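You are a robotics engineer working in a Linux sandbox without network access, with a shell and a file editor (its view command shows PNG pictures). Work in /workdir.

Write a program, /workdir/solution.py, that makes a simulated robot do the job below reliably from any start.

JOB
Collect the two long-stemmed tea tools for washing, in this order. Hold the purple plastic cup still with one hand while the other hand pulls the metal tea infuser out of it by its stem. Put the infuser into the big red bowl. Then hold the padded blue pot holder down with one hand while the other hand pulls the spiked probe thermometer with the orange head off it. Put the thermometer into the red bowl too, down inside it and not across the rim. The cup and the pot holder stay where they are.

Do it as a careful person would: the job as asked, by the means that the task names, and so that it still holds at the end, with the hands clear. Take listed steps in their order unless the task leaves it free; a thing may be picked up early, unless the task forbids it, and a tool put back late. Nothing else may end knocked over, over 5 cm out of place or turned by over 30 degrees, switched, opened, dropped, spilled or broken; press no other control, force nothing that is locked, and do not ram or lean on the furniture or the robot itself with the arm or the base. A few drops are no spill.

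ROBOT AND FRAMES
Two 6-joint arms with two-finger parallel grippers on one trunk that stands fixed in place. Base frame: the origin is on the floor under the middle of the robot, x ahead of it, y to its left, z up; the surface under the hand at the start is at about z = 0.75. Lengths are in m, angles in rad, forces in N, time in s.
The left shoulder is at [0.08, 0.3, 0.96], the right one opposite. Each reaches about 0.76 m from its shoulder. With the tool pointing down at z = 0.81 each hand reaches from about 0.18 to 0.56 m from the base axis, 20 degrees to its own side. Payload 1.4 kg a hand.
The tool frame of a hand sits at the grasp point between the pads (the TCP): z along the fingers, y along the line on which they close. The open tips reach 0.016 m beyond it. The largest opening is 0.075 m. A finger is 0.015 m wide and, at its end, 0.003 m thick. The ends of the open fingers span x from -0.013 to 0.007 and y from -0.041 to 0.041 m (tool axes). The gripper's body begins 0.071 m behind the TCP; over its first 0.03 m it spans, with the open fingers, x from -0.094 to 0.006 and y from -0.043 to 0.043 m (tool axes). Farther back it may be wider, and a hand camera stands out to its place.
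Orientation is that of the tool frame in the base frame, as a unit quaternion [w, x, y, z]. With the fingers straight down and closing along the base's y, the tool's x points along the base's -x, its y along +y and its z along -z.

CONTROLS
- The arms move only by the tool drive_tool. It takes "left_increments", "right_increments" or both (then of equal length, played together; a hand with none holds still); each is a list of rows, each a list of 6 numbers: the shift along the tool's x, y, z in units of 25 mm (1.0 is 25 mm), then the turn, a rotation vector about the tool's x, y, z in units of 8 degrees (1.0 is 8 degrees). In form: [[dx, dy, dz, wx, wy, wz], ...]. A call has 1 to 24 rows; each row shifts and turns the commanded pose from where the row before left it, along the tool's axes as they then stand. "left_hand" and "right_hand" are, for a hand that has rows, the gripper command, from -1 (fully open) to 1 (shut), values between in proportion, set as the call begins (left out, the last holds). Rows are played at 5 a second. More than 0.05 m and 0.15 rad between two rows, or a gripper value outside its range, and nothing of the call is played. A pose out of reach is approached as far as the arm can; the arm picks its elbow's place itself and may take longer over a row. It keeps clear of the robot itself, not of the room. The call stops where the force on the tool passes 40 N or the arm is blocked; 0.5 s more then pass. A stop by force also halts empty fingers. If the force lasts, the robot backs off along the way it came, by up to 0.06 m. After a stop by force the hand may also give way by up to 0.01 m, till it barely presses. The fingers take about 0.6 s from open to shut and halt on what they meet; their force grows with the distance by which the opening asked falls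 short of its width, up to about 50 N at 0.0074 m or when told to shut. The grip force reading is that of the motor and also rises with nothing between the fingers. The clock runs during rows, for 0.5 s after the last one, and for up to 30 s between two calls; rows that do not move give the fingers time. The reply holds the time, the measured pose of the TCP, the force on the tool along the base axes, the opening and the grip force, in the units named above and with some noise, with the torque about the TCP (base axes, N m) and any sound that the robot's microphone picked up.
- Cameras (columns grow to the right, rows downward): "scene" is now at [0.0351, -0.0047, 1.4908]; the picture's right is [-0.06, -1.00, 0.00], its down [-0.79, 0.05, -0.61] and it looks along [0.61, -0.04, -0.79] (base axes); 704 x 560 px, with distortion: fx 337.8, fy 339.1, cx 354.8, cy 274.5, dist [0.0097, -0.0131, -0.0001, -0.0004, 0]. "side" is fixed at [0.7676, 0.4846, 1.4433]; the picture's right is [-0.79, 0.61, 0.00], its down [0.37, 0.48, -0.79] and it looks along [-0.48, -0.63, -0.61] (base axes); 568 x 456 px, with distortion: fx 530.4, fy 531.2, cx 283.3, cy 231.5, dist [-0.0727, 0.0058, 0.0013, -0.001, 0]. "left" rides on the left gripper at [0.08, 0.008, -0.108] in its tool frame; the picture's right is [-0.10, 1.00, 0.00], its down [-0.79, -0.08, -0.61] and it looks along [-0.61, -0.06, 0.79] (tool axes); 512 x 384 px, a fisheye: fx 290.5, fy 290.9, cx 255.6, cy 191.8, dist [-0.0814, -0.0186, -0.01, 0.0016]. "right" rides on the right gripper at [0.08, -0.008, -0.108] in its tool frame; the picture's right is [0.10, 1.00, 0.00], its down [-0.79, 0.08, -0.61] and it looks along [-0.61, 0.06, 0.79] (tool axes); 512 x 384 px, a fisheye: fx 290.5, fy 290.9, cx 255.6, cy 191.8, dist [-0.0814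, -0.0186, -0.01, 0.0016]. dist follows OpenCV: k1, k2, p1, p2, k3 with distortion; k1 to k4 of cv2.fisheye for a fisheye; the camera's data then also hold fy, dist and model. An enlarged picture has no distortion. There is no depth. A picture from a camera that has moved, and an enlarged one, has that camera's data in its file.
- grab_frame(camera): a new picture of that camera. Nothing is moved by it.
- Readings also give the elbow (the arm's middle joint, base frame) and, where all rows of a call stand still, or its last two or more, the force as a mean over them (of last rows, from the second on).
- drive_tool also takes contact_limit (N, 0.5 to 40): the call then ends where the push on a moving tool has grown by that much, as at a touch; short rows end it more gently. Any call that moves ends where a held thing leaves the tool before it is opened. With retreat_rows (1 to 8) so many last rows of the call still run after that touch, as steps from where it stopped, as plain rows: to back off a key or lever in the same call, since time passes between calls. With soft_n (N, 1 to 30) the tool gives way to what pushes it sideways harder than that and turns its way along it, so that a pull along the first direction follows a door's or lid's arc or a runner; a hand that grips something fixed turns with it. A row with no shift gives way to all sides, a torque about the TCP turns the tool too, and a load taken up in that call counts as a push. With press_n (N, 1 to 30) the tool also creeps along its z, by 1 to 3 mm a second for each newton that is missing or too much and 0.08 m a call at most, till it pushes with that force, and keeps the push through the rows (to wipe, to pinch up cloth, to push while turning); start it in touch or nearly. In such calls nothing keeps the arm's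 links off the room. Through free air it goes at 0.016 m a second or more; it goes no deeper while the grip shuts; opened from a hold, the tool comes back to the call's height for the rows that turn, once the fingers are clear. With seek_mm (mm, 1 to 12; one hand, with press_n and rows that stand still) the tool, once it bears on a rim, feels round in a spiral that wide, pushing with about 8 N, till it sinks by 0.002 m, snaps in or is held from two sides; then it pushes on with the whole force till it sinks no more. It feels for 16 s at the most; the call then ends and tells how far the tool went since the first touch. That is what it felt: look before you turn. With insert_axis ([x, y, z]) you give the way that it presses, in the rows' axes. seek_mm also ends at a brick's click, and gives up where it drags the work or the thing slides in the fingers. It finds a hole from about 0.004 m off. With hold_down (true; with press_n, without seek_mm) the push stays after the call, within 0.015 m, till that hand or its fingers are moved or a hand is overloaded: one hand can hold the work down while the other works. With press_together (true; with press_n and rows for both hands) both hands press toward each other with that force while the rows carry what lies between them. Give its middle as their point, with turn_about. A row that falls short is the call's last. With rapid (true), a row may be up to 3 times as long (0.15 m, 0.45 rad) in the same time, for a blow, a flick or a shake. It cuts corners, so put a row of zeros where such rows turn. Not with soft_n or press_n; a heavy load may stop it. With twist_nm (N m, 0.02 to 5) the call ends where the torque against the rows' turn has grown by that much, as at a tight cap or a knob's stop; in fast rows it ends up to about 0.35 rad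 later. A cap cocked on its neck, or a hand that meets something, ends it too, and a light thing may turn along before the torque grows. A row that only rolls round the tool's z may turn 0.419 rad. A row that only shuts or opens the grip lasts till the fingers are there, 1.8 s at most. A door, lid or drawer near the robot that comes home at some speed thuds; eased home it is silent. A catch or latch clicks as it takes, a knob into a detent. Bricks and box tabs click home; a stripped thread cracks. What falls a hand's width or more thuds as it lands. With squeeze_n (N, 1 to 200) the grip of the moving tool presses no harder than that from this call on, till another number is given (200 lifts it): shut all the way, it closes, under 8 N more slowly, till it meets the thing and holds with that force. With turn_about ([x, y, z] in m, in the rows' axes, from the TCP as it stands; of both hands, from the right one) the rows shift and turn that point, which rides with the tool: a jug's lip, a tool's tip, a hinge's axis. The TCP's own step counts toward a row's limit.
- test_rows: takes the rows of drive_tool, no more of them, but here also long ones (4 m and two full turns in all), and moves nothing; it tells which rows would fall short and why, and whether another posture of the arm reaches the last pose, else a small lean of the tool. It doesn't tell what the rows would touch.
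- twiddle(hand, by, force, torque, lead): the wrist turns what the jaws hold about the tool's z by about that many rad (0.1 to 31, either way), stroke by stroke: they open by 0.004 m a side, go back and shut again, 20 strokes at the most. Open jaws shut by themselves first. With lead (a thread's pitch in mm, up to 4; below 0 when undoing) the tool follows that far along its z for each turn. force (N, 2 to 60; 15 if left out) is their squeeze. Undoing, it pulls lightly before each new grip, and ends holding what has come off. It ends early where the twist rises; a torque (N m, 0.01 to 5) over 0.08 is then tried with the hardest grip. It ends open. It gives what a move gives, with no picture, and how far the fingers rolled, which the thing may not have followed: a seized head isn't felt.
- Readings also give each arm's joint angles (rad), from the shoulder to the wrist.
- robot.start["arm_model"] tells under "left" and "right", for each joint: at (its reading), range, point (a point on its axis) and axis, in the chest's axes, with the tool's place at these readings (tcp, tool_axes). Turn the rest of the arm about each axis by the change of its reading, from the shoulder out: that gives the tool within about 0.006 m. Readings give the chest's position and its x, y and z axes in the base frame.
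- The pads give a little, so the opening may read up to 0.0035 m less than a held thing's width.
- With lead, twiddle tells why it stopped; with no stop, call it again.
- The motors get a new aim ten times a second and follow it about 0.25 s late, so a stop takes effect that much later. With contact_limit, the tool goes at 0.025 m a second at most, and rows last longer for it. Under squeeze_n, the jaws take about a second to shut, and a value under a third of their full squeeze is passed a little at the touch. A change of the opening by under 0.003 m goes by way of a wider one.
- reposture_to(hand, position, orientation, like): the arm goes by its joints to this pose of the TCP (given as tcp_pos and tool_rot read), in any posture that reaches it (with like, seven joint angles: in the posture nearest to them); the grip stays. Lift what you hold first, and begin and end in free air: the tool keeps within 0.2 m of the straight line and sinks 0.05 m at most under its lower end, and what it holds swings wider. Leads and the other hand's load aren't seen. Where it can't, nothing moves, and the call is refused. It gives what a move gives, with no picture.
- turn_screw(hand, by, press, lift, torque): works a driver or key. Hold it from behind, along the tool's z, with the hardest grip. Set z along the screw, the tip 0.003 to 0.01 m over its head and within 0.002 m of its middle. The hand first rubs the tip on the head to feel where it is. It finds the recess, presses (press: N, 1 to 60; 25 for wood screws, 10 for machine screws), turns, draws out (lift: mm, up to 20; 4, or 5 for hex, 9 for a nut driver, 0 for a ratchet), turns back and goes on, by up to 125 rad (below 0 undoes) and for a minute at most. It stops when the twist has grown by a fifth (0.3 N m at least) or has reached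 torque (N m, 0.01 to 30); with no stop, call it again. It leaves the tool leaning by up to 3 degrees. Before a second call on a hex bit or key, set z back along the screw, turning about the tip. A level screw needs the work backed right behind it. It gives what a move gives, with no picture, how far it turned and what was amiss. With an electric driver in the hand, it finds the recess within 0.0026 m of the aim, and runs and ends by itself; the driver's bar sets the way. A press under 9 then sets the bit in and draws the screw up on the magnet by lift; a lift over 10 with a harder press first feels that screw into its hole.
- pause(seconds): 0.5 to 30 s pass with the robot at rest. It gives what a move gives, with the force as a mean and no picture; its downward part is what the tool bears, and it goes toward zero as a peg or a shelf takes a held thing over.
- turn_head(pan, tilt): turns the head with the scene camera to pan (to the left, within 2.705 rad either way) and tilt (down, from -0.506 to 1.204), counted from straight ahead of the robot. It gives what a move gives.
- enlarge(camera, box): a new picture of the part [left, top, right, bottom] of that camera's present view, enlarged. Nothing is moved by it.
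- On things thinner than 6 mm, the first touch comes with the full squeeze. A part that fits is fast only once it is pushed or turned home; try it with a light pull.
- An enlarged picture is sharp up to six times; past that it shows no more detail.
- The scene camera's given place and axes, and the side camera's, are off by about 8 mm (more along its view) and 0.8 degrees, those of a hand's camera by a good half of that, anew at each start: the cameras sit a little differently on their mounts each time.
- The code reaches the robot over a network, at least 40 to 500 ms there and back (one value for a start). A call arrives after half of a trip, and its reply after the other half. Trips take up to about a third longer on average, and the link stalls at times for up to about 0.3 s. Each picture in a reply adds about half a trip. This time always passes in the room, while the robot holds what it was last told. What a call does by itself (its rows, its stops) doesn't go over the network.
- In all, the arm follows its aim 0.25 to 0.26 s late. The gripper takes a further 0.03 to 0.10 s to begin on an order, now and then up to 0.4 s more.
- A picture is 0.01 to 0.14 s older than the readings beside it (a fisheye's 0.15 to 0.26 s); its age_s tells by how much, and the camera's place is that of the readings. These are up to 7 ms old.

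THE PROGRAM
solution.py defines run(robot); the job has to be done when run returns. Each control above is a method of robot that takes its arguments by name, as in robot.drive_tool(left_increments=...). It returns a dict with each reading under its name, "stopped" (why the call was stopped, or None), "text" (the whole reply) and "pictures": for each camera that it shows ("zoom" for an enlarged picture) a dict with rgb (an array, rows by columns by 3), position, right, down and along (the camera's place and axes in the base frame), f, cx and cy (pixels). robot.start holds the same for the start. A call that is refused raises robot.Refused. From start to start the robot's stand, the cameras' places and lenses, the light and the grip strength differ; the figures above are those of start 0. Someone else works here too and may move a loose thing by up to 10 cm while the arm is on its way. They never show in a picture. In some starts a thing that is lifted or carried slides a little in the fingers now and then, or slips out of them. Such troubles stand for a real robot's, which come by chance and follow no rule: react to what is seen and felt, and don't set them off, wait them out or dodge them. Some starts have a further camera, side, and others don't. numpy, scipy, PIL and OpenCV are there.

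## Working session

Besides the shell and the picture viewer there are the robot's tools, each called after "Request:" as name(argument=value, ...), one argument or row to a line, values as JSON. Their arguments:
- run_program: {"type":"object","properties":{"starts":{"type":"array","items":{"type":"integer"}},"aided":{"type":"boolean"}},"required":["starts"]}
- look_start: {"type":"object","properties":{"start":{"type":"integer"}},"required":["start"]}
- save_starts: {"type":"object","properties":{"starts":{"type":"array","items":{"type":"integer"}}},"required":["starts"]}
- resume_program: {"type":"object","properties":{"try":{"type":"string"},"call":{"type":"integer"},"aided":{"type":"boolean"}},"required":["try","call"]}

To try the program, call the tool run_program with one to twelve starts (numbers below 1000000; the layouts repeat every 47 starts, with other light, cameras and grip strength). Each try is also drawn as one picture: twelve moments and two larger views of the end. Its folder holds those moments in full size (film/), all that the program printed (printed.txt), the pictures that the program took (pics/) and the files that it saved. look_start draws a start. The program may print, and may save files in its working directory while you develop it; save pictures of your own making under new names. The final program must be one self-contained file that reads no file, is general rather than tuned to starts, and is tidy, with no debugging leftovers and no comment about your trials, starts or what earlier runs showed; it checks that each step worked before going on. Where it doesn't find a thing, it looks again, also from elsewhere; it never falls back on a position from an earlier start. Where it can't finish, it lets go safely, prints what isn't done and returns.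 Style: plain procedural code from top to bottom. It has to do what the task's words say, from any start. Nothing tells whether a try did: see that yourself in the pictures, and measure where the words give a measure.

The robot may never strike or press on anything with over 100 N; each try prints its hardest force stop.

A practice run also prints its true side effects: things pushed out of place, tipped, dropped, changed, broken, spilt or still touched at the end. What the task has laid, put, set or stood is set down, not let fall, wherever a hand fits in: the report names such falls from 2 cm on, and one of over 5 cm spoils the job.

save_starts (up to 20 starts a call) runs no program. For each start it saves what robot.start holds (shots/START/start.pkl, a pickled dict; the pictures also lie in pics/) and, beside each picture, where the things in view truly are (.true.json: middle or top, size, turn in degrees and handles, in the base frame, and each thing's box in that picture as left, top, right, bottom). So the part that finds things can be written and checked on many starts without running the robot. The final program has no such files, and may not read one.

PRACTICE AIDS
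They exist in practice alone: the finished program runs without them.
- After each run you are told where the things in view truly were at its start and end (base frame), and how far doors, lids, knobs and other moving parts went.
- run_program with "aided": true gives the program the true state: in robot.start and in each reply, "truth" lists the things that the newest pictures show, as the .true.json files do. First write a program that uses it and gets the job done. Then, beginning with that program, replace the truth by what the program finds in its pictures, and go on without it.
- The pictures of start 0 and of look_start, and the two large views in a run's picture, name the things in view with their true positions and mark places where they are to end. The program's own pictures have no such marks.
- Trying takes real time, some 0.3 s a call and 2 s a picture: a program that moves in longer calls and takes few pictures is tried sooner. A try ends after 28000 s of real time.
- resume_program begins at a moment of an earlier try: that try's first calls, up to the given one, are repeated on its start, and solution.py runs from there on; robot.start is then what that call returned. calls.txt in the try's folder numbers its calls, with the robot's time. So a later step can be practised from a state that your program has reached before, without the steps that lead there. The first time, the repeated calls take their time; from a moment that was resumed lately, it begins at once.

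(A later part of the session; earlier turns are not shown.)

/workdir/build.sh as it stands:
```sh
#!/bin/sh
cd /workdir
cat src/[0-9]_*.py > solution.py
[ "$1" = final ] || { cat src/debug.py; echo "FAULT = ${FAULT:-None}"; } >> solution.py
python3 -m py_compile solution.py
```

```bash
cd /workdir && cat src/4_see.py; cat src/debug.py
```

```text
# ---------------------------------------------------------------- cameras

def to_pixels(picture, Q):
    """Pixels of points given in the camera's axes."""
    if picture.get('model') == 'fisheye':
        r = np.hypot(Q[:, 0], Q[:, 1]) + 1e-12
        a = np.minimum(np.arctan2(r, Q[:, 2]), 1.15)
        xy = Q[:, :2] * (a * np.polyval(np.r_[picture['dist'][::-1], 1], a * a) / r)[:, None]
    else:
        xy = Q[:, :2] / np.maximum(Q[:, 2:], 0.02)
    return xy * [picture['f'], picture.get('fy', picture['f'])] + [picture['cx'], picture['cy']]


def to_rays(picture, uv):
    xy = (np.atleast_2d(uv) - np.array([picture['cx'], picture['cy']])) / [picture['f'], picture.get('fy', picture['f'])]
    r = np.linalg.norm(xy, axis=1) + 1e-12
    a = np.arctan(r)
    if picture.get('model') == 'fisheye':
        t = np.linspace(0, 1.15, 400)
        a = np.interp(r, t * np.polyval(np.r_[picture['dist'][::-1], 1], t * t), t)
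    return np.column_stack([xy * (np.sin(a) / r)[:, None], np.cos(a)])


def camera_axes(picture):
    return np.array([picture['right'], picture['down'], picture['along']], float)


def viewpoint(picture, x=None):
    """Where the camera of a picture truly was, and its axes as rows."""
    x = S['x'] if x is None else x
    if picture['camera'] == 'scene':
        error = x[SLOT['scene']]
        return picture['position'] + error[:3], camera_axes(picture) @ turn(error[3:]).T
    eye = S['eye'][picture['camera']]
    p, R = true_chain(picture['camera'], joints(picture['camera']), x)[:2]
    return p + R @ eye['position'], eye['axes'] @ R.T


def project(picture, points):
    position, axes = viewpoint(picture)
    return to_pixels(picture, (np.atleast_2d(points) - position) @ axes.T)


def on_plane(picture, uv, z):
    position, axes = viewpoint(picture)
    rays = to_rays(picture, uv) @ axes
    return position + rays * ((z - position[2]) / np.minimum(rays[:, 2], -1e-3))[:, None]


def silhouette(picture, points):
    """Mask of the convex hull of points."""
    mask = np.zeros(picture['rgb'].shape[:2], np.uint8)
    position, axes = viewpoint(picture)
    Q = (points - position) @ axes.T
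    Q = Q[Q[:, 2] > 0.35 * np.linalg.norm(Q, axis=1)]
    if len(Q) > 2:
        cv2.fillConvexPoly(mask, cv2.convexHull(to_pixels(picture, Q).round().astype(np.int32)), 1)
    return mask


def skin(spheres):
    directions = np.vstack([np.eye(3), -np.eye(3), lathe([(0.82, -0.57), (0.82, 0.57)], 6)])
    return (spheres[:, None, :3] + spheres[:, None, 3:] * directions).reshape(-1, 3)


def grown(mask, pixels):
    return cv2.dilate(mask, cv2.getStructuringElement(cv2.MORPH_ELLIPSE, (2 * pixels + 1,) * 2))


def hidden(picture, depth=9.0):
    """Mask of what the arms cover up to some distance from the camera, and of the picture's border."""
    mask, position = np.ones(picture['rgb'].shape[:2], np.uint8), viewpoint(picture)[0]
    mask[1:-1, 1:-1] = 0
    for hand in OTHER:
        groups = parts(hand, joints(hand), S['now'][hand + '_gripper_width'])
        own = hand == picture['camera']
        for spheres in groups[:3] + groups[8:] if own else groups:
            near = own | (np.linalg.norm(spheres[:, :3] - position, axis=1) - spheres[:, 3] < depth)
            mask |= silhouette(picture, skin(spheres[near] + [0, 0, 0, 0 if own else 0.008]))
    if picture.get('model') == 'fisheye':
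        v, u = np.indices(mask.shape)
        mask[np.hypot(u - picture['cx'], v - picture['cy']) > 0.93 * picture['f']] = 1
    return grown(mask, 2)


def colour_masks(g):
    a, b = g[..., 0] - g[..., 1], g[..., 2] - g[..., 1]
    masks = {'purple': (a > 0.1) & (b > 0.04) & (b + 0.6 * a > 0.33), 'blue': (a < -0.1) & (b > 0.22),
             'red': a > 0.65, 'orange': (a > 0.5) & (b < -0.1)}
    masks = {k: cv2.morphologyEx(m.astype(np.uint8), cv2.MORPH_OPEN, np.ones((3, 3), np.uint8)) for k, m in masks.items()}
    step = cv2.morphologyEx(np.dstack([a, b]), cv2.MORPH_GRADIENT, np.ones((5, 5), np.uint8))
    return dict(masks, edge=np.linalg.norm(step, axis=2) > 0.16)


def blobs(mask):
    n, labels, stats, _ = cv2.connectedComponentsWithStats(mask)
    return [(labels == k).astype(np.uint8) for k in np.argsort(-stats[:, 4]) if k > 0 and stats[k, 4] > 40]


def prepared(picture, camera):
    g = np.log(cv2.GaussianBlur(picture['rgb'].astype(np.float32), (0, 0), 0.9) + 6)
    return dict(picture, camera=camera, log=g, light=g.max(2), colours=colour_masks(g))


def take(robot, camera, box=None):
    reply = robot.grab_frame(camera=camera) if box is None else robot.enlarge(camera=camera, box=box)
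    return prepared(reply['pictures'][camera if box is None else 'zoom'], camera)


def find_eye(hand, picture):
    """The camera's place in the tool frame, from where the edges of the open fingers lie in its picture."""
    p, R = read_pose(hand)
    position, axes = (picture['position'] - p) @ R, camera_axes(picture) @ R
    corners = np.array([[0.0072, 0.0392, 0.0161], [0.0097, 0.043, -0.0146], [0.0098, 0.0579, -0.0514],
                        [-0.0038, 0.0372, 0.0155], [-0.0464, 0.0392, -0.033]])
    edges = [(corners[a] * [1, s, 1], corners[b] * [1, s, 1], n) for s in (1, -1)
             for a, b, n in ((0, 1, 12), (1, 2, 16), (0, 3, 5), (3, 4, 18))]
    points = np.vstack([a + np.outer((np.arange(n) + 0.5) / n, b - a) for a, b, n in edges])
    ahead = points + np.vstack([np.tile(0.001 * unit(b - a), (n, 1)) for a, b, n in edges])
    along = to_pixels(picture, (ahead - position) @ axes.T) - to_pixels(picture, (points - position) @ axes.T)
    along /= np.linalg.norm(along, axis=1)[:, None]
    g = cv2.GaussianBlur(np.log(picture['rgb'].astype(np.float32) + 12), (0, 0), 1.2)
    g = np.dstack([g.mean(2), 3 * (g[..., 0] - g[..., 1]), 2 * (g[..., 1] - g[..., 2])])
    slopes = cv2.Sobel(g, cv2.CV_32F, 1, 0), cv2.Sobel(g, cv2.CV_32F, 0, 1)
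    for step, n in ((0.0012, 14), (0.0003, 6)):
        trials = position + (np.indices((2 * n + 1,) * 3).reshape(3, -1).T - n) * step
        uv = to_pixels(picture, (points - trials[:, None]).reshape(-1, 3) @ axes.T).reshape(len(trials), -1, 2)
        gx, gy = [cv2.remap(s, uv.astype(np.float32), None, cv2.INTER_LINEAR) for s in slopes]
        across = np.linalg.norm(gx * along[:, 1:] - gy * along[:, :1], axis=2)
        position = trials[np.sqrt(across).mean(1).argmax()]
    return {'position': position, 'axes': axes}


# ---------------------------------------------------------------- the estimate

def shape_at(name, x=None):
    values = (S['x'] if x is None else x)[SLOT[name]]
    return SHAPE[name] @ turn([0, 0, values[3]]).T + values[:3]


def beyond(rays, points):
    """By what angle each ray passes outside the silhouette of a convex set of points."""
    w = unit(rays.mean(0))
    e = unit(np.cross(w, [0.8, 0.5, 0.1]))
    flat = points @ np.array([e, np.cross(w, e)]).T / np.maximum(points @ w, 1e-3)[:, None]
    hull = points[cv2.convexHull(flat.astype(np.float32), returnPoints=False)[:, 0]]
    normals = np.cross(hull, np.roll(hull, -1, 0))
    normals *= (-np.sign(normals @ points.mean(0)) / (np.linalg.norm(normals, axis=1) + 1e-15))[:, None]
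    return (rays @ normals.T).max(1)


def farthest(picture, name):
    """About how far from the camera a thing's outline lies at most."""
    return np.percentile(np.linalg.norm(shape_at(name) - viewpoint(picture)[0], axis=1), 60 if name == 'cup' else 100)


def outlines(picture, names):
    """For each thing, rays along the free outline of the blobs that lie about where it is expected."""
    expected = {name: silhouette(picture, shape_at(name)) for name in names}
    found = {}
    for name in names:
        covered = hidden(picture, farthest(picture, name))
        near, mask = grown(expected[name], 36), np.zeros_like(covered)
        rivals = [m for other, m in expected.items() if other != name and COLOUR[other] == COLOUR[name]]
        for blob in blobs(picture['colours'][COLOUR[name]]):
            if (blob & near).sum() > 0.5 * blob.sum() and all((blob & m).sum() <= (blob & expected[name]).sum() for m in rivals):
                mask |= blob
        if mask.sum() <= max(100, 0.15 * (expected[name] > covered).sum()):
            continue
        if name == 'head' and (unit(viewpoint(picture)[0] - place(name)[0])[2] < 0.42
                               or (expected[name] & covered).sum() > 0.6 * expected[name].sum()):
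            continue
        uv = np.vstack(cv2.findContours(mask, cv2.RETR_EXTERNAL, cv2.CHAIN_APPROX_NONE)[0])[:, 0]
        rays = to_rays(picture, uv)
        usable = picture['colours']['edge'] > covered
        if name != 'head':
            usable &= grown(picture['colours']['purple' if name == 'bowl' else 'red'], 4) == 0
        for rival in rivals:
            if (mask & rival).sum() > 0.2 * rival.sum():
                usable &= grown(rival, 8) == 0
        keep = (beyond(rays, rays) * picture['f'] > -2.5) & usable[uv[:, 1], uv[:, 0]]
        if keep.sum() > 50:
            found[name] = rays[keep][::1 + keep.sum() // 60]
    return found


def loosened(P, name, amount):
    """The covariance after a thing may have been moved, or an arm may have bent otherwise, by some amount."""
    P = P.copy()
    spread = ARM_DRIFT if name in OTHER else np.array([0.03, 0.03, 0.003, 0.3])
    P[SLOT[name], SLOT[name]] += np.diag(amount * spread) ** 2
    return P


def reset(name, values, spread):
    """Forgets what was known of a part of the estimate."""
    where = np.arange(len(S['x']))[name if isinstance(name, slice) else SLOT[name]]
    S['x'][where], S['P'][where, :], S['P'][:, where] = values, 0, 0
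    S['P'][where, where] = np.square(spread)


def fit(picture, seen, P):
    """The estimate that best fits both the outlines and what was known: its cost, values, covariance and misfits."""
    position = viewpoint(picture)[0]
    sigma = np.concatenate([np.full(len(rays), np.hypot(0.7 / picture['f'], ROUGH[name] / np.linalg.norm(place(name)[0] - position)))
                            for name, rays in seen.items()])
    share = np.concatenate([np.full(len(rays), 12 / len(rays)) for rays in seen.values()])
    free = np.concatenate([np.arange(len(P))[SLOT[name]] for name in [picture['camera'], *seen]])

    def misfit(x):
        position, axes = viewpoint(picture, x)
        return (np.concatenate([beyond(rays, (shape_at(name, x) - position) @ axes.T) for name, rays in seen.items()])
                + 0.8 / picture['f']) / sigma

    x, known = S['x'].copy(), np.linalg.inv(P)
    for scale in (40, 20, 10, 5, 3, 2, 1.5, 1.5, 1.5):
        r, J = misfit(x), np.zeros((len(sigma), len(x)))
        for k in free:
            J[:, k] = (misfit(x + 1e-4 * np.eye(len(x))[k]) - r) / 1e-4
        weight = share / (1 + (r / scale) ** 2) / max(1, scale / 5)
        H = known + J.T @ (J * weight[:, None])
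        x += np.linalg.solve(H, known @ (S['x'] - x) - J.T @ (weight * r))
    r = misfit(x)
    cost = (x - S['x']) @ known @ (x - S['x']) + 2.25 * share @ np.log1p(r * r / 2.25)
    pieces = np.split(np.abs(r), np.cumsum([len(rays) for rays in seen.values()])[:-1])
    return cost, x, np.linalg.inv(H), {name: np.median(piece) for name, piece in zip(seen, pieces)}


def absorb(picture, names, needed=()):
    """Refines the estimate with a picture, allowing that things were moved; returns the things that it showed."""
    hand = picture['camera']
    if hand in OTHER:
        reset(slice(SLOT[hand].stop - 6, SLOT[hand].stop), 0, ARM_SPREAD[-6:])
        S['P'] = loosened(S['P'], hand, 0.2 + 0.8 * min(1, np.linalg.norm(joints(hand) - S['looked'][hand])))
        S['looked'][hand] = joints(hand)
    seen = outlines(picture, names)
    while seen and set(needed) <= set(seen):
        P = S['P']
        for name in seen:
            P = loosened(P, name, 0.02)
        best = fit(picture, seen, P)
        for _ in range(2):
            if best[0] < 16 + 8 * len(seen):
                break
            trials = [(fit(picture, seen, loosened(P, name, 1)), name) for name in seen]
            result, name = min(trials, key=lambda trial: trial[0][0])
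            if result[0] > best[0] - 14:
                break
            best, P = result, loosened(P, name, 1)
        worst = max(best[3], key=best[3].get)
        if best[3][worst] < 2:
            S['x'], S['P'] = best[1:3]
            break
        del seen[worst]
    update_lying()
    return list(seen)


def update_lying():
    for name, spheres in S['laid'].items():
        S['lying'][name] = moved(spheres, place('bowl')[0], np.eye(3))
    if S['infuser'] == 'cup':
        S['lying']['infuser'] = moved(INFUSER, place('cup')[0] + 0.004 * UP, turn([0, -np.pi / 2, 0]))
    if S['thermometer'] == 'out':
        S['lying']['thermometer'] = moved(THERMOMETER, place('head')[0] + 0.0085 * UP, place('head')[1])


def things():
    return ['cup', 'bowl', 'pad'] + ['head'] * (S['thermometer'] == 'out')


def known_things():
    return [name for name in things() if name in S['found']]


def layout():
    return np.array([place(name)[0] for name in things()])


def in_place(picture, name):
    """Whether a thing's colour fills most of the place where it is expected and stops near its outline."""
    expected, colour = silhouette(picture, shape_at(name)), picture['colours'][COLOUR[name]]
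    free = hidden(picture, farthest(picture, name)) == 0
    if name == 'head':
        free &= grown(silhouette(picture, shape_at('bowl')), 8) <= expected
    inside, around = (expected > 0) & free, (grown(expected, 30) > grown(expected, 12)) & free
    return colour[inside].sum() > 0.6 * inside.sum() and colour[around].sum() <= 0.15 * around.sum()


def look(robot, hand, target):
    """Takes in what a hand's camera sees. It is Trouble if the target is not there or things have been moved."""
    before, picture = layout(), take(robot, hand)
    seen = absorb(picture, [name for name in things() if name != 'pad'], [target] if target else [])
    if target and target not in seen and not in_place(picture, target):
        raise Trouble('the %s is not where it was' % target)
    if np.linalg.norm(layout() - before, axis=1).max() > 0.028:
        raise Trouble('things have been moved')


# ---------------------------------------------------------------- finding things

def values_along(picture, start, headings, span, aside=0.0, layer='log'):
    """For each heading from a point, a layer of a picture over a span of distances, on that line or beside it."""
    along = np.array([level(heading) for heading in headings])[:, None]
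    P = start + along * np.linspace(*span, 20)[:, None] + aside * np.cross(UP, along)
    uv = project(picture, P.reshape(-1, 3)).astype(np.float32).reshape(len(P), -1, 2)
    return cv2.remap(picture[layer], uv, None, cv2.INTER_LINEAR, borderMode=cv2.BORDER_REPLICATE)


def stripe(picture, start, headings, span, aside):
    """For each heading from a point, how much the line over a span of distances differs from both its sides."""
    middle, one, two = [values_along(picture, start, headings, span, side) for side in (0, aside, -aside)]
< truncated lines 314-318 >
...g.norm(viewpoint(picture)[0] - place('pad')[0])


def dark_spots(picture):
    """Pixels of dark spots of about the size of the infuser's knob, the darkest first."""
    scale = pixels_per_metre(picture)
    disc = cv2.getStructuringElement(cv2.MORPH_ELLIPSE, (int(0.03 * scale) | 1,) * 2)
    dark = cv2.morphologyEx(cv2.GaussianBlur(picture['light'], (0, 0), 0.003 * scale), cv2.MORPH_BLACKHAT, disc)
    v, u = np.nonzero((dark == cv2.dilate(dark, disc)) & (dark > 0.3) & (hidden(picture) == 0))
    return np.column_stack([u, v])[np.argsort(-dark[v, u])]


def knob_over_cup(picture):
    knob = place('cup')[0] + KNOB * UP
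    return any(np.linalg.norm(on_plane(picture, uv, knob[2]) - knob) < 0.02 for uv in dark_spots(picture))


def infuser_likeness(picture, knob, headings):
    """For each heading, the weakest of the signs of a dark round knob, a thin bright stem and a grey dotted basket."""
    stem, basket = (knob + 0.003 * UP, headings, (0.016, 0.075)), (knob + 0.012 * UP, headings, (0.092, 0.124))
    black = values_along(picture, knob, [0], (0, 0), layer='light').mean()
    around = values_along(picture, knob, headings, (0.016, 0.02), layer='light').mean(1)
    dark = min((np.percentile(around, 5) - black) / 0.5, (np.median(picture['light']) - black) / 0.7)
    return np.minimum(dark, np.min([(np.median(values_along(picture, *stem, layer='light'), axis=1) - black) / 0.75,
                                    (np.percentile(values_along(picture, *basket, layer='light'), 75, axis=1) - black) / 0.95,
                                    stripe(picture, *stem, 0.007) / 0.36, stripe(picture, *basket, 0.034) / 0.33,
                                    2.4 - 4 * np.median(np.ptp(values_along(picture, *basket), axis=2), axis=1),
                                    np.median(values_along(picture, *basket, layer='dots'), axis=1) / 0.8], axis=0))


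def spot_infuser(picture):
    """Looks for the infuser lying on the table, but not where a hand has twice found nothing, and notes where."""
    scale, headings, best = pixels_per_metre(picture), np.arange(0, 360, 2), (0.8, None, None)
    corners = cv2.cornerMinEigenVal(picture['light'], int(0.024 * scale) | 1, 3)
    picture = dict(picture, dots=0.02 * scale * np.sqrt(np.maximum(0, corners)))
    taken = silhouette(picture, shape_at('bowl'))
    if S['thermometer'] == 'out':
        taken |= grown(silhouette(picture, shape_at('head')), 3)
    for u, v in dark_spots(picture)[:60]:
        knob = on_plane(picture, (u, v), surface(on_plane(picture, (u, v), TABLE + 0.012)[0]) + 0.01)[0]
        in_vain = sum(np.linalg.norm(knob - tried) < 0.015 for tried in S['tried'])
        if 0.27 < knob[0] < 0.85 and abs(knob[1]) < 0.55 and not taken[v, u] and in_vain < 2:
            likeness = infuser_likeness(picture, knob, headings)
            if likeness.max() > best[0]:
                best = likeness.max(), knob, headings[likeness.argmax()]
    print('spot_infuser', best)
    if best[1] is not None:
        R = turn([0, 0, np.radians(best[2] + 180)]) @ turn([0, 0.085, 0])
        S['lying']['infuser'] = moved(INFUSER, best[1] - KNOB * R[:, 0], R)
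        S['tried'].append(best[1])
    return best[1] is not None


def filling(picture):
    """The area within the bowl's rim that is not red."""
    opening = silhouette(picture, place('bowl')[0] + lathe([(0.096, BOWL[-1, 1])])) > 0
    return np.pi * 0.096 ** 2 * (1 - picture['colours']['red'][opening].sum() / max(1, opening.sum()))


def probe_heading(picture, middle, axis):
    """The heading on which a probe leaves a head that lies along an axis, or None."""
    headings = [axis + back + off for back in (0, 180) for off in range(-12, 13, 2)]
    clearness = np.max([stripe(picture, middle + aside * level(axis + 90), headings, (0.045, 0.13), 0.006)
                        for aside in np.linspace(-0.008, 0.008, 9)], axis=0)
    return headings[clearness.argmax()] if clearness.max() > 0.2 else None


def spot(picture, name):
    """Looks over the table for a thing by colour and size, and puts the estimate there."""
    colour, height, smallest, largest = {'cup': ('purple', 0.05, 0.002, 0.016), 'bowl': ('red', 0.07, 0.012, 0.08),
                                         'pad': ('blue', 0.01, 0.005, 0.05), 'head': ('orange', 0.008, 0.0007, 0.0045)}[name]
    taken = hidden(picture)
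    if name == 'head' and 'bowl' in S['found']:
        taken |= silhouette(picture, shape_at('bowl'))
    for blob in blobs(picture['colours'][colour]):
        P = on_plane(picture, cv2.convexHull(cv2.findNonZero(blob))[:, 0], FOOT[name] + height)[:, :2].astype(np.float32)
        centre, sides, angle = cv2.minAreaRect(P)
        if (not (smallest < cv2.contourArea(P) < largest and 0.15 < centre[0] < 1 and abs(centre[1]) < 0.7)
                or (grown(blob, 3) & taken).sum() > 0.1 * blob.sum()
                or (blob & picture['colours'][COLOUR[name]]).sum() < 0.25 * blob.sum()):
            continue
        foot = np.r_[centre, FOOT[name]]
        if name == 'head':
            foot[2] = surface(foot)
            angle = probe_heading(picture, foot + height * UP, angle + 90 * (sides[0] < sides[1]))
        if angle is not None:
            reset(name, [*foot, np.radians(angle)], [0.04, 0.04, 0.002, 0.2])
            S['found'].add(name)
            return True
    return False


def table_picture(robot):
    """An enlarged picture of the part of the table that the arms reach."""
    overview = S['overview']
    uv = project(overview, np.array([[x, y, TABLE] for x in (0.27, 0.88) for y in (-0.42, 0.42)]))
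    size = np.array(overview['rgb'].shape[1::-1]) - 1
    return take(robot, 'scene', [int(v) for v in np.r_[np.clip(uv.min(0), 0, size), np.clip(uv.max(0), 0, size)]])


def survey(robot):
    """Takes in what the head camera sees of the table; returns the picture and the things that it showed."""
    picture = table_picture(robot)
    seen = absorb(picture, known_things())
    seen += [name for name in known_things() if name not in seen and in_place(picture, name)]
    if [name for name in things() if name not in seen and spot(picture, name)]:
        seen += absorb(picture, known_things())
    return picture, seen


def face(robot, pan):
    note(robot.turn_head(pan=pan, tilt=0.92))
    reset('scene', 0, SCENE_SPREAD)
    S['overview'] = take(robot, 'scene')
    return S['overview']


def look_around(robot, finder):
    """Tries a finder on pictures from each free hand held over the table and from the turned head, until it succeeds."""
    def found_in(picture):
        absorb(picture, known_things())
        success = finder(picture)
        absorb(picture, known_things() if success else [])
        return success

    found = False
    for hand in OTHER:
        for x, pitch in ((0.5, 70), (0.38, 85)):
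            if not found and hand not in S['load']:
                travel(robot, hand, np.array([x, 0.18 * SIDE[hand], TABLE + 0.24]), frame(-30 * SIDE[hand], pitch))
                found = found_in(take(robot, hand))
        park(robot, hand)
    if not found:
        found = any(found_in(face(robot, pan)) for pan in (0.45, -0.45))
        face(robot, 0)
    return found


def find_things(robot):
    """Finds all that stands on the table; returns the head camera's picture of it."""
    picture, seen = survey(robot)
    for name in things():
        if name not in seen:
            if not look_around(robot, lambda view: spot(view, name)):
                raise Trouble('the %s is not to be seen' % name)
            picture, seen = survey(robot)
    return picture


def spot_tool(picture, name):
    if name == 'infuser' and knob_over_cup(picture):
        S[name] = 'cup'
    elif spot_infuser(picture) if name == 'infuser' else spot(picture, 'head'):
        S[name] = 'out'
    update_lying()
    return S[name] != 'unknown'


def find_tool(robot, name):
    """Finds a tool whose place is not known: in the bowl, in the cup or lying somewhere."""
    picture = find_things(robot)
    print('filling', round(1e4 * S['filling'], 1), round(1e4 * filling(picture), 1))
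    if filling(picture) > S['filling'] + TOOLS[name]['area'] and (name == 'infuser' or not spot(picture, 'head')):
        S[name] = 'bowl'
        return
    S['laid'].pop(name, None)
    S['lying'].pop(name, None)
    if not spot_tool(picture, name) and not look_around(robot, lambda view: spot_tool(view, name)):
        raise Trouble('the %s is not to be seen' % name)


# ================= development hooks =================
import pickle as _pk, time as _time, traceback as _tb
_LOG = []; _STATES = {}; _last = [None]
import copy as _copy
def _snap():
    return _copy.deepcopy({k: v for k, v in S.items() if k not in ('now', 'overview', 'truth', 'fits') and not k.startswith('picture')})
class _Rec:
    def __init__(self, robot):
        self._r = robot; self.start = robot.start; self.Refused = robot.Refused; self.n = 0
    def __getattr__(self, name):
        f = getattr(self._r, name)
        def g(**k):
            _last[0] = _snap(); r = f(**k); self.n += 1; S['n'] = self.n
            for t in r.get('truth') or []:
                o = S.get('truth', {}).get(t['name'])
                if o and 'centre' in t and t['name'] in ('purple plastic cup', 'popcorn bowl', 'pot holder') and np.linalg.norm(np.subtract(t['centre'], o['centre'])) > 0.004: print('   [%d] TRUTH MOVED' % self.n, t['name'], o['centre'], t['centre'])
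            if 'heard' in r.get('text', ''): print('   [%d]' % self.n, [l for l in r['text'].split('\n') if 'heard' in l])
            if r.get('truth'): S['truth'] = {**S.get('truth', {}), **{t['name']: t for t in r['truth'] if 'centre' in t}}
            if r.get('stopped'): print('   [%d] STOPPED' % self.n, r['stopped'])
            _LOG.append((name, k, dict(r)))
            _STATES[self.n - 1] = _last[0]; _last[0] = None
            return r
        return g
_absorb = absorb
_fit = fit
def fit(picture, seen, P):
    r = _fit(picture, seen, P); S['fits'].append((round(r[0]), {k: round(float(v), 1) for k, v in r[3].items()})); return r
def absorb(picture, names, *a):
    S['fits'] = []; x0 = S['x'].copy(); t = _time.process_time()
    h = picture['camera']; p0 = pose(h)[0] if h != 'scene' else 0
    r = _absorb(picture, names, *a)
    d = {n: (1000 * (S['x'] - x0)[SLOT[n]][:3]).round().astype(int).tolist() for n in r}
    print('   [%s] %s' % (S.get('n'), h), 'dtcp', (1000 * (pose(h)[0] - p0)).round().tolist() if h != 'scene' else '', d, S['fits'][:1], len(S['fits']), S['fits'][-1:] if len(S['fits']) > 1 else '')
    return r
_straight = straight
def straight(robot, hand, p, R, **k):
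    n0 = S.get('n')
    _straight(robot, hand, p, R, **k)
    a, b = pose(hand)
    print('   [%s-%s] straight %s' % (n0 + 1, S.get('n'), hand), p.round(3), 'err', (1000 * (a - p)).round(1), np.degrees(turn_vector(b @ R.T)).round(1), 'room %.3f gap %.3f' % (room(np.vstack(parts(hand, joints(hand), 0.03)[2:8])), gap(body('left'), body('right'))))
def _traced(name):
    f = globals()[name]
    def g(robot, *a):
        print('STEP', name, [x for x in a if isinstance(x, str)], 'at call', S.get('n'), S['infuser'], S['thermometer'], 't', S['now']['t'])
        return f(robot, *a)
    globals()[name] = g
for _n in ('pull_infuser', 'pick_up', 'lay_in_bowl', 'set_aside', 'find_tool', 'look_around', 'clear_hands'): _traced(_n)
_grip = grip
def grip(robot, hand, *a):
    r = _grip(robot, hand, *a); print('   [%s] grip' % S.get('n'), hand, S['now'][hand + '_gripper_width'], r); return r
_drive = drive
def drive(robot, hand, route, step=0.025, free=True):
    r = _drive(robot, hand, route, step, free)
    if not free: print('   [%s] contact move' % S.get('n'), (1000 * (pose(hand)[0] - true_chain(hand, route[-1])[0])).round(1), S['now'][hand + '_ft_force'])
    return r
_call = call
_F = {}
def call(robot, **k):
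    if isinstance(FAULT, dict) and not _F:
        rng = np.random.default_rng(int(1e5 * abs(np.sum(robot.start['left_tcp_pos']) + 7 * np.sum(robot.start['right_tcp_pos']))))
        _F.update({n: int(rng.integers(*FAULT[n])) for n in FAULT}); print('FAULT plan', _F)
    for name in _F:
        hand = S[name]; key = hand + '_increments'
        if hand in OTHER and key in k and _F[name] >= 0 and np.any(k[key]):
            if _F[name] < len(k[key]):
                _call(robot, **{key: k[key][:_F[name] + 1]}); _F[name] = -1
                print('FAULT drop', name, pose(hand)[0].round(3))
                _call(robot, **{key: [[0.0] * 6] * 4, hand + '_hand': -0.3}); _call(robot, **{key: [[0.0] * 6] * 6, hand + '_hand': 1.0})
                S['now']['stopped'] = 'slipped'; return False
            _F[name] -= len(k[key])
    return _call(robot, **k)
_lay = lay_in_bowl
_count = {'infuser': 0, 'thermometer': 0}
def lay_in_bowl(robot, name):
    if isinstance(FAULT, tuple) and _count[name] < FAULT[name == 'thermometer']:
        _count[name] += 1; hand = S[name]
        rng = np.random.default_rng(int(1e5 * abs(np.sum(robot.start['left_tcp_pos']))) + _count[name] + 10 * len(name))
        want = np.array([rng.uniform(0.44, 0.62), rng.uniform(-0.15, 0.3), rng.uniform(-180, 180)])
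        def cost(v):
            q, total = effort(hand, *aside_pose(name, *v))
            return total + penalty([room(body(hand, q, 0.04), ['table']) - 0.004]) + 3 * np.linalg.norm(v[:2] - want[:2]) + 0.1 * (1 - np.cos(np.radians(v[2] - want[2])))
        v, val = search(cost, [(0.42, 0.66), (-0.4, 0.4), (-180, 180)]); print('SHUFFLE', name, v.round(3), round(val, 2))
        travel(robot, hand, *aside_pose(name, *v, 0.06))
        straight(robot, hand, *aside_pose(name, *v, 0.028))
        put_down(robot, name, lambda up: aside_pose(name, *v, up))
        if name == 'infuser' and _count[name] == 1:
            for h in OTHER:
                travel(robot, h, np.array([0.5, 0.2 * SIDE[h], TABLE + 0.25]), frame(-30 * SIDE[h], 70)); absorb(take(robot, h), known_things()); park(robot, h)
        raise Trouble('shuffled')
    return _lay(robot, name)
_pick = pick_up
def pick_up(robot, name):
    t = S.get('truth', {}).get({'infuser': 'tea infuser', 'thermometer': 'probe thermometer'}[name])
    o, a = own_frame(S['lying'][name], TOOLS[name]['shape'])
    print('LYING', name, (o + (0.07 if name == 'infuser' else 0.058) * a[:, 0]).round(3), round(heading_of(a[:, 0])), t and {k: t[k] for k in t if k not in ('name', 'box')})
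    return _pick(robot, name)
_keep = keep_trying
def keep_trying(robot, work, tries):
    return _keep(robot, work, tries + (sum(FAULT) if isinstance(FAULT, tuple) and work is do_job else 0))
_run = run
def run(robot):
    np.set_printoptions(suppress=True, linewidth=200)
    try:
        _run(_Rec(robot))
    except Exception:
        print(_tb.format_exc())
    print('cpu', _time.process_time(), 'est', {n: S['x'][SLOT[n]].round(4).tolist() for n in ('cup', 'bowl', 'pad', 'head')})
    print(' ' * 1450)
    _pk.dump((dict(robot.start), _LOG, _STATES), open('log.pkl', 'wb'))
```

```bash
cd /workdir && cat dev/st.py dev/t4.py; sed -n 308,322p src/4_see.py; grep -v '^ *$' runs/021_start38/printed.txt | tail -50 | cut -c1-230
```

```text
"""load the program's state before a call of a logged try"""
import sys;_A=sys.argv;sys.argv=sys.argv[:1]
__name__='x'
exec(open('/workdir/dev/replay.py').read());sys.argv=_A
_cache={}
def state(run,call):
    if run not in _cache:_cache[run]=pickle.load(open(f'/workdir/runs/{run}/log.pkl','rb'))
    st,log,states=_cache[run];S.clear();S.update(_copy.deepcopy(states[call-1]));S['now']=st
    for n,k,r in log[:call-1]:
        if 'left_tcp_pos' in r:S['now']=r
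    S.setdefault('joints',{});S.setdefault('random',np.random.default_rng(0));S.setdefault('too_short',None);S.setdefault('laid',{});S.setdefault('tried',[]);note(S['now']);return log
def logged(run,call):
    n,k,r=_cache[run][1][call-1];pic=prepared(r['pictures']['zoom' if n=='enlarge' else k['camera']],k['camera']);return pic
exec(open('/workdir/dev/st.py').read())
log=state('021_start38',126)
names=['f1','f2','rails','motor','lens','upper','fore','wrist']
def closest(qr):
    A=parts('left',joints('left'),0);B=parts('right',qr,0)
    return min((round(gap(a,b),3),names[i],names[j]) for i,a in enumerate(A[:8]) for j,b in enumerate(B[:8]))
route=way_to('right',park_posture('right'));print(len(route))
for q in between('right',[joints('right')]+route,0.025)[:12]:print(true_chain('right',q)[0],closest(q),room(body('right',q)))
print('direct')
for q in between('right',[joints('right'),park_posture('right')],0.025)[:12]:print(true_chain('right',q)[0],closest(q),room(body('right',q)))
state('021_start38',127);print('stopped at',pose('right')[0],closest(joints('right')))
    return cv2.remap(picture[layer], uv, None, cv2.INTER_LINEAR, borderMode=cv2.BORDER_REPLICATE)


def stripe(picture, start, headings, span, aside):
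    """For each heading from a point, how much the line over a span of distances differs from both its sides."""
    middle, one, two = [values_along(picture, start, headings, span, side) for side in (0, aside, -aside)]
    return np.median(np.minimum(np.linalg.norm(middle - one, axis=2), np.linalg.norm(middle - two, axis=2)), axis=1)


def pixels_per_metre(picture):
    return picture['f'] / np.linalg.norm(viewpoint(picture)[0] - place('pad')[0])


def dark_spots(picture):
    """Pixels of dark spots of about the size of the infuser's knob, the darkest first."""
   [112-112] straight right [0.398 0.114 0.783] err [ 2.4 -2.5 -1.6] [-0.2 -0.  -0.3] room 0.030 gap 0.142
   [113] contact move [11.9 13.4 25.5] [0.9, -1.3, 6.6]
press [-0.0023 -0.0004 -0.0001] [0.9, -1.3, 6.6]
   [116] left dtcp [2.0, -1.0, -1.0] {'cup': [0, 0, 0], 'bowl': [0, 0, 0], 'head': [0, 0, 0]} [(52, {'cup': 0.6, 'bowl': 0.7, 'head': 0.3})] 4 [(50, {'cup': 0.5, 'bowl': 0.6, 'head': 0.3})]
   [118] left dtcp [0.0, 0.0, -0.0] {'cup': [-1, 0, 0], 'bowl': [0, 0, 0], 'head': [0, 0, 0]} [(34, {'cup': 0.4, 'bowl': 1.4, 'head': 0.3})] 1 
   [119-119] straight left [0.482 0.157 0.781] err [-0.7  0.5 -0.5] [ 0.  -0.2  0.4] room 0.030 gap 0.032
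   [120] grip left 0.0275 True
   [121] left dtcp [0.0, -0.0, -0.0] {'head': [-1, 0, 0]} [(2, {'head': 0.2})] 1 
   [122] STOPPED stopped in row 12 (left hand): the held thing left the tool; the commanded pose is now the measured one
Trouble: the left arm was stopped: stopped in row 12 (left hand): the held thing left the tool; the commanded pose is now the measured one
STEP clear_hands [] at call 122 bowl left t 288.9
   [123] grip left 0.0 False
   [125] scene dtcp  {'cup': [1, -1, 0], 'bowl': [0, 0, 0]} [(13, {'cup': 0.5, 'bowl': 0.4})] 1 
Trouble: the right arm was stopped: out of reach
STEP clear_hands [] at call 126 bowl unknown t 297.3
   [127] scene dtcp  {'cup': [0, 0, 0], 'bowl': [0, 0, 0]} [(15, {'cup': 0.4, 'bowl': 0.4})] 1 
Trouble: the right arm was stopped: out of reach
STEP clear_hands [] at call 128 bowl unknown t 299.2
   [129] scene dtcp  {'cup': [0, 0, 0], 'bowl': [0, 0, 0]} [(13, {'cup': 0.4, 'bowl': 0.3})] 1 
Trouble: the right arm was stopped: out of reach
STEP clear_hands [] at call 130 bowl unknown t 301.0
   [131] scene dtcp  {'cup': [0, 0, 0], 'bowl': [0, 0, 0]} [(13, {'cup': 0.4, 'bowl': 0.3})] 1 
Trouble: the right arm was stopped: out of reach
STEP clear_hands [] at call 132 bowl unknown t 303.1
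   [133] scene dtcp  {'cup': [0, 0, 0], 'bowl': [0, 0, 0]} [(13, {'cup': 0.4, 'bowl': 0.4})] 1 
Trouble: the right arm was stopped: out of reach
STEP clear_hands [] at call 134 bowl unknown t 305.2
   [135] scene dtcp  {'cup': [0, 0, 0], 'bowl': [0, 0, 0]} [(12, {'cup': 0.4, 'bowl': 0.4})] 1 
Trouble: the right arm was stopped: out of reach
STEP clear_hands [] at call 136 bowl unknown t 307.1
   [137] scene dtcp  {'cup': [0, 0, 0], 'bowl': [0, 0, 0]} [(11, {'cup': 0.4, 'bowl': 0.3})] 1 
Trouble: the right arm was stopped: out of reach
STEP clear_hands [] at call 138 bowl unknown t 309.1
   [139] scene dtcp  {'cup': [0, 0, 0], 'bowl': [0, 0, 0]} [(11, {'cup': 0.4, 'bowl': 0.3})] 1 
Trouble: the right arm was stopped: out of reach
STEP clear_hands [] at call 140 bowl unknown t 311.1
   [141] scene dtcp  {'cup': [0, 0, 0], 'bowl': [0, 0, 0]} [(9, {'cup': 0.4, 'bowl': 0.3})] 1 
Trouble: the right arm was stopped: out of reach
STEP clear_hands [] at call 142 bowl unknown t 313.0
   [143] scene dtcp  {'cup': [0, 0, 0], 'bowl': [0, 0, 0]} [(9, {'cup': 0.4, 'bowl': 0.3})] 1 
Trouble: the right arm was stopped: out of reach
STEP clear_hands [] at call 144 bowl unknown t 314.9
   [145] scene dtcp  {'cup': [0, 0, 0], 'bowl': [0, 0, 0]} [(9, {'cup': 0.4, 'bowl': 0.4})] 1 
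Trouble: the right arm was stopped: out of reach
STEP clear_hands [] at call 146 bowl unknown t 316.8
   [147] scene dtcp  {'cup': [0, 0, 0], 'bowl': [0, 0, 0]} [(9, {'cup': 0.4, 'bowl': 0.3})] 1 
Trouble: the right arm was stopped: out of reach
The infuser is in the bowl.
Not done: the thermometer is not in the bowl.
cpu 54.068007856 est {'cup': [0.6619, 0.1012, 0.752, -0.0637], 'bowl': [0.503, -0.0992, 0.7541, 0.5723], 'pad': [0.4706, 0.1185, 0.7496, 0.0067], 'head': [0.4817, 0.1636, 0.7611, 4.717]}
```

```bash
cd /workdir && cat dev/slide.py; ls runs | tail -50; cat dev/fake.py | head -80
```

```text
"""true middle of a carried tool in the tool frame, call by call"""
exec(open('/workdir/dev/st.py').read())
import os
for d in sorted(sum([glob.glob('/workdir/runs/'+a) for a in sys.argv[1:]],[])):
    run=os.path.basename(d);_cache.clear();_cache[run]=L=pickle.load(open(d+'/log.pkl','rb'));st,log,states=L;rows={};prev={}
    for c,(n,k,r) in enumerate(log,1):
        if n!='drive_tool' or c not in states or not states[c].get('load') or not r.get('truth'):continue
        state(run,c+1)
        for name,tn,mid in(('infuser','tea infuser',0.07),('thermometer','probe thermometer',0.058)):
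            h=S[name];t=[t for t in r['truth'] if t['name']==tn]
            if h not in OTHER or not t or r[h+'_gripper_width']<0.002 or h+'_increments' not in k:continue
            p,R=pose(h);o,a=own_frame(S['load'][h],TOOLS[name]['shape'])
            rows.setdefault(name,[]).append((c,1000*((np.array(t[0]['centre'])-p)@R-(o+mid*a[:,0]))))
    for name,v in rows.items():
        E=np.array([e for c,e in v]);j=np.linalg.norm(np.diff(E,axis=0),axis=1) if len(E)>1 else np.zeros(1)
        print(run,name,'first',E[0].round(),'last',E[-1].round(),'max',np.linalg.norm(E,axis=1).max().round(),'jump',j.max().round(),'at',v[j.argmax()+(len(E)>1)][0])
011_start0
011_start1
011_start2
012_start2
013_start2
013_start3
013_start4
014_start21
014_start22
014_start3
014_start4
015_start23
015_start24
015_start25
015_start26
015_start27
015_start28
015_start29
015_start30
016_start31
016_start32
016_start33
016_start34
017_start35
017_start36
017_start37
017_start38
017_start39
017_start40
017_start41
017_start42
018_start38
018_start7
018_start8
019_start38
019_start43
019_start44
019_start45
019_start46
019_start7
020_start1001
020_start20002
020_start300003
020_start31
020_start33
020_start54
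021_start38
021_start55
021_start56
021_start7
"""kinematic stand-in with flat-colour pictures, to catch coding and planning errors"""
import pickle,sys,time,glob,copy,numpy as np,cv2
from scipy.spatial.transform import Rotation
src=''.join(open(f).read() for f in sorted(glob.glob('/workdir/src/[0-9]_*.py')))
def module(debug=False):
    g={};exec(compile(src+(open('/workdir/src/debug.py').read().replace("_pk.dump(","(lambda *a:0)(").replace("open('log.pkl', 'wb')","0")+"FAULT=None\n" if debug else ''),'solution.py','exec'),g);return g
class Fake:
    class Refused(Exception):pass
    def __init__(s,n,seed,move=None):
        s.T=T=module();s.start=st=pickle.load(open(f'/workdir/shots/{n}/start.pkl','rb'));S=s.S=T['S'];rng=np.random.default_rng(seed)
        S.update(now=dict(st),chest=np.array(st['chest position']),x=np.zeros(len(T['SLOT']) and max(v.stop for v in T['SLOT'].values())),load={},lying={},laid={},infuser='cup',thermometer='out',model={h:{k:np.array(v,float) for k,v in st['arm_model'][h].items()} for h in('left','right')})
        S['joints']={};T['note'](S['now']);S['levers']={h:T['jacobian'](p,a,b)[:3] for h in('left','right') for p,_,a,b in[T['chain'](h,T['joints'](h))]}
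        S['eye']={h:T['find_eye'](h,st['pictures'][h]) for h in('left','right')}
        cup=np.array([(0.61,0.05),(0.66,0.15),(0.61,0.15),(0.66,0.10),(0.61,0.10)][n%5]);SL=T['SLOT']
        for h in('left','right'):S['x'][SL[h]][:9]=rng.normal(size=9)*T['ARM_SPREAD'][:9]*0.7
        import os
        if os.environ.get('D'):
            d=np.radians(eval(os.environ['D']));S['x'][SL['left']][3:6]=d[:3];S['x'][SL['right']][3:6]=d[3:]
        S['x'][SL['scene']]=rng.normal(size=6)*T['SCENE_SPREAD']*0.6
        S['x'][SL['cup']]=[*cup,0.75,0];S['x'][SL['bowl']]=[*(cup+[-0.16,-0.2]),0.754,0]
        S['x'][SL['pad']]=[*(cup+[-0.191,0.019]),0.75,0];S['x'][SL['head']]=[*(cup+[-0.18,0.064]),0.762,-np.pi/2]
        s.move=move;T['update_lying']();s.n=0;s.worst={};s.head=(0,0.92)
    def reply(s,**k): return dict(copy.copy(s.S['now']),**{'stopped':None,'text':'','pictures':{},**k})
    def turn_head(s,pan,tilt): s.head=pan,tilt;return s.reply()
    def pause(s,seconds): return s.reply()
    def drive_tool(s,**k):
        T,S=s.T,s.S;s.n+=1
        for h in('left','right'):
            rows=k.get(h+'_increments')
            if rows is None:continue
            assert 1<=len(rows)<=24
            if h+'_hand' in k:
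                w=(1-k[h+'_hand'])/2*0.075;p,R=T['pose'](h)
                if h in S['load'] and 'squeeze_n' not in k and w>S['now'][h+'_gripper_width']:
                    nm='infuser' if S['infuser']==h else 'thermometer';S['lying'][nm]=T['moved'](S['load'].pop(h),p,R);S[nm]='bowl';print('   FAKE release',nm,'gap to bowl %.4f'%T['room'](S['lying'][nm],['infuser','thermometer','table']))
                if 'squeeze_n' in k and h in S['load']:w=S['now'][h+'_gripper_width']
                if 'squeeze_n' in k and w==0:
                    for nm,P,ww in(('cup',T['place']('cup')[0]+[0,0,0.06],0.063),('infuser',T['place']('cup')[0]+[0,0,0.112],0.004),('thermometer',T['place']('head')[0]+[0,0,0.016],0.026)):
                        if np.linalg.norm(P-p)<0.025:
                            w=ww;print('   FAKE grip',nm,((P-p)@R*1000).round(1))
                            if nm!='cup':S['load'][h]=T['moved'](S['lying'].pop(nm),-p@R,R.T);S[nm]=h
                S['now'][h+'_gripper_width']=w
            q=T['joints'](h);slack=s.__dict__.setdefault(h,np.zeros(7));aim=q+slack;p,R=T['chain'](h,aim)[:2]
            for r in rows:
                r=np.array(r);assert np.linalg.norm(r[:3])*0.025<=0.05 and np.linalg.norm(r[3:])*np.radians(8)<=0.15
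                p=p+R@r[:3]*0.025;R=R@T['turn'](r[3:]*np.radians(8))
                for it in range(8):
                    a,A,pts,ax=T['chain'](h,aim);J=np.vstack([np.cross(ax,a-pts).T,0.2*ax.T])
                    aim=aim+np.insert(np.linalg.solve(J.T@J+1e-6*np.eye(6),J.T@np.r_[p-a,0.2*T['turn_vector'](R@A.T)]),2,0)
                b=T['friction_band'](h,q);q0=q;q=np.clip(q,aim-b,aim+b)
                if h=='right' and S['now'][h+'_gripper_width']<0.001 and T['parts'](h,q,0)[0][:,2].min()<0.762:q=q0
                if h in S['load'] and T['room'](T['parts'](h,q,0)[-1],['table','cup','pad'])<-0.002 and T['pose'](h)[0][2]>T['true_chain'](h,q)[0][2]:q=q0
                S['now'][h+'_joint angles']=q.round(3);S['joints'][h]=q;a,A=T['chain'](h,q)[:2];S['now'][h+'_tcp_pos']=a;S['now'][h+'_tool_rot']=np.roll(Rotation.from_matrix(A).as_quat(),1)
                g=T['parts'](h,q,S['now'][h+'_gripper_width']);o=T['body'](T['OTHER'][h])
                for nm,v in(('body',T['room'](np.vstack(g[2:8]))),('fingers',T['room'](np.vstack(g[:2]),['cup','infuser','thermometer','pad','table'])),('hands',T['gap'](np.vstack(g),o)),('bend',q[3]-T['limits'](h,T['true_chain'](h,q)[2])[0][3])):
                    if v<s.worst.get((h,nm),(1,))[0]:s.worst[h,nm]=(round(float(v),4),s.n)
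            s.__dict__[h]=aim-q
            if s.move:
                nm,d=s.move;P=T['place'](nm)[0]
                if np.linalg.norm(T['pose'](h)[0]-P)<0.17:
                    for m in(['pad','head'] if nm=='pad' else [nm]):S['x'][T['SLOT'][m]][:2]+=d
                    T['update_lying']();s.move=None;print('   FAKE moved',nm,d)
        return s.reply()
    def draw(s,pic,cam):
        T,S=s.T,s.S;pic=dict(pic,camera=cam);im=np.zeros(pic['rgb'].shape,np.uint8);im[:]=(110,85,75);pos=T['viewpoint'](pic)[0]
        it=[(9,T['shape_at']('pad'),(50,90,200)),(np.linalg.norm(T['place']('cup')[0]-pos),T['shape_at']('cup'),(90,50,120)),(np.linalg.norm(T['place']('bowl')[0]-pos),T['shape_at']('bowl'),(200,60,40))]
        if S['thermometer']=='out':
            d=np.linalg.norm(T['place']('head')[0]-pos);it+=[(d,T['shape_at']('head'),(200,60,40)),(d,T['skin'](S['lying']['thermometer'][-12:]),(150,150,150))]
        for nm,sp in S['lying'].items():
            if nm=='infuser':it+=[(0.001,T['skin'](sp[-2:]),(25,25,25))]+([] if S[nm]=='cup' else[(0.002,T['skin'](sp[:30]),(170,170,170)),(0.002,T['skin'](sp[30:38]),(170,170,170))])
            elif S[nm]=='bowl':it+=[(0.002,T['skin'](sp[:16]),(170,170,170))]
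        for h in('left','right'):
            g=T['parts'](h,T['joints'](h),S['now'][h+'_gripper_width'])
            it+=[(np.linalg.norm(x[:,:3].mean(0)-pos),T['skin'](x),(40,40,40)) for x in(g[:3]+g[8:] if h==cam else g)]
        for d,P,c in sorted(it,key=lambda x:-x[0]):im[cv2.erode(T['silhouette'](pic,P),np.ones((2,2),np.uint8))>0]=c
        pic['rgb']=im;del pic['camera'];return pic
    def scene(s):
        R=s.T['frame'](np.degrees(s.head[0]),np.degrees(s.head[1]))
        return dict(rgb=np.zeros((560,704,3),np.uint8),position=np.array([0.035,0,1.49]),right=-R[:,1],down=R[:,0],along=R[:,2],f=338.,cx=352.,cy=280.)
    def grab_frame(s,camera): return s.reply(pictures={camera:s.draw(s.scene() if camera=='scene' else s.start['pictures'][camera],camera)})
```

```bash
cd /workdir && ./build.sh && python3 dev/t4.py; cat dev/replay.py | head -30; sed -n 120,130p runs/021_start38/calls.txt | cut -c1-300
```

```text
2
[0.397 0.114 0.873] (np.float64(0.016), 'fore', 'wrist') 0.03
[0.388 0.103 0.889] (np.float64(0.011), 'fore', 'wrist') 0.03
[0.379 0.09  0.903] (np.float64(0.012), 'fore', 'wrist') 0.03
[0.37  0.077 0.916] (np.float64(0.018), 'fore', 'wrist') 0.03
[0.389 0.05  0.921] (np.float64(0.022), 'fore', 'wrist') 0.03
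[0.405 0.022 0.925] (np.float64(0.029), 'fore', 'wrist') 0.03
[ 0.419 -0.006  0.93 ] (np.float64(0.042), 'fore', 'wrist') 0.03
[ 0.43  -0.035  0.934] (np.float64(0.058), 'fore', 'rails') 0.03
[ 0.438 -0.064  0.939] (np.float64(0.076), 'wrist', 'rails') 0.03
[ 0.444 -0.093  0.943] (np.float64(0.101), 'wrist', 'f2') 0.03
[ 0.447 -0.121  0.948] (np.float64(0.125), 'wrist', 'f1') 0.03
[ 0.448 -0.149  0.952] (np.float64(0.146), 'wrist', 'rails') 0.03
direct
[0.425 0.099 0.865] (np.float64(0.01), 'fore', 'wrist') 0.03
[0.441 0.072 0.873] (np.float64(-0.002), 'rails', 'f2') 0.03
[0.455 0.044 0.882] (np.float64(-0.004), 'rails', 'f2') 0.03
[0.466 0.016 0.89 ] (np.float64(-0.002), 'rails', 'f1') 0.016668549092715743
[ 0.475 -0.012  0.897] (np.float64(0.015), 'rails', 'f1') 0.026521334345530882
[ 0.482 -0.041  0.905] (np.float64(0.039), 'wrist', 'rails') 0.03
[ 0.486 -0.07   0.913] (np.float64(0.064), 'fore', 'wrist') 0.03
[ 0.488 -0.098  0.92 ] (np.float64(0.089), 'wrist', 'f1') 0.03
[ 0.488 -0.125  0.927] (np.float64(0.11), 'wrist', 'rails') 0.03
[ 0.486 -0.152  0.934] (np.float64(0.133), 'wrist', 'rails') 0.03
[ 0.482 -0.179  0.941] (np.float64(0.158), 'wrist', 'rails') 0.03
[ 0.475 -0.204  0.947] (np.float64(0.184), 'wrist', 'rails') 0.03
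stopped at [0.388 0.104 0.892] (np.float64(0.009), 'fore', 'wrist')
"""feeds a logged try to the estimator; overlays for chosen calls"""
import pickle,sys,glob,numpy as np,cv2
from PIL import Image
np.set_printoptions(suppress=True,linewidth=200,precision=3)
src=''.join(open(f).read() for f in sorted(glob.glob('/workdir/src/[0-9]_*.py')))+open('/workdir/src/debug.py').read()+'FAULT=None\n'
exec(compile(src,'solution.py','exec'),globals())
def overlay(pic,k=2,arms=True):
    im=cv2.resize((255*(pic['rgb']/255.)**0.6).astype(np.uint8),None,fx=k,fy=k,interpolation=cv2.INTER_CUBIC)
    pos,ax=viewpoint(pic)
    def dots(P,c):
        Q=(P-pos)@ax.T;Q=Q[Q[:,2]>0.4*np.linalg.norm(Q,axis=1)]
        for u,v in (to_pixels(pic,Q)+0.5)*k-0.5:cv2.circle(im,(int(round(u)),int(round(v))),1,c,-1)
    for n in things():dots(shape_at(n),(0,255,0))
    for s in S['lying'].values():dots(s[:,:3],(255,255,255))
    if arms:
      for h in OTHER:
        g=parts(h,joints(h),S['now'][h+'_gripper_width'])
        for x,c in zip(g[:3]+[g[4]]+g[8:],[(255,255,0),(255,128,0),(0,255,255),(255,0,255),(255,255,255)]):
            if h!=pic['camera'] or arms>1:dots(x[:,:3],c)
    for n,r in outlines(pic,things()).items():
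        for u,v in (to_pixels(pic,r)+0.5)*k-0.5:cv2.circle(im,(int(round(u)),int(round(v))),2,(255,0,0) if n=='cup' else (0,0,255),-1)
    return im
def replay(run,upto=999,each=None):
    st,log=pickle.load(open(f'/workdir/runs/{run}/log.pkl','rb'))[:2]
    class R0: start=st
    d=globals()['face'];globals()['face']=lambda *a,**k:0
    begin(R0);globals()['face']=d;S['infuser']='cup'
    for i,(n,k,r) in enumerate(log[:upto],1):
        S['n']=i
        if 'left_tcp_pos' in r:note(r)
120 285.5 s drive_tool
121 285.7 s grab_frame
122 288.9 s drive_tool
123 291.1 s drive_tool
124 294.7 s drive_tool
125 294.9 s enlarge
126 297.3 s drive_tool
127 297.6 s enlarge
128 299.2 s drive_tool
129 299.4 s enlarge
130 301.0 s drive_tool
```

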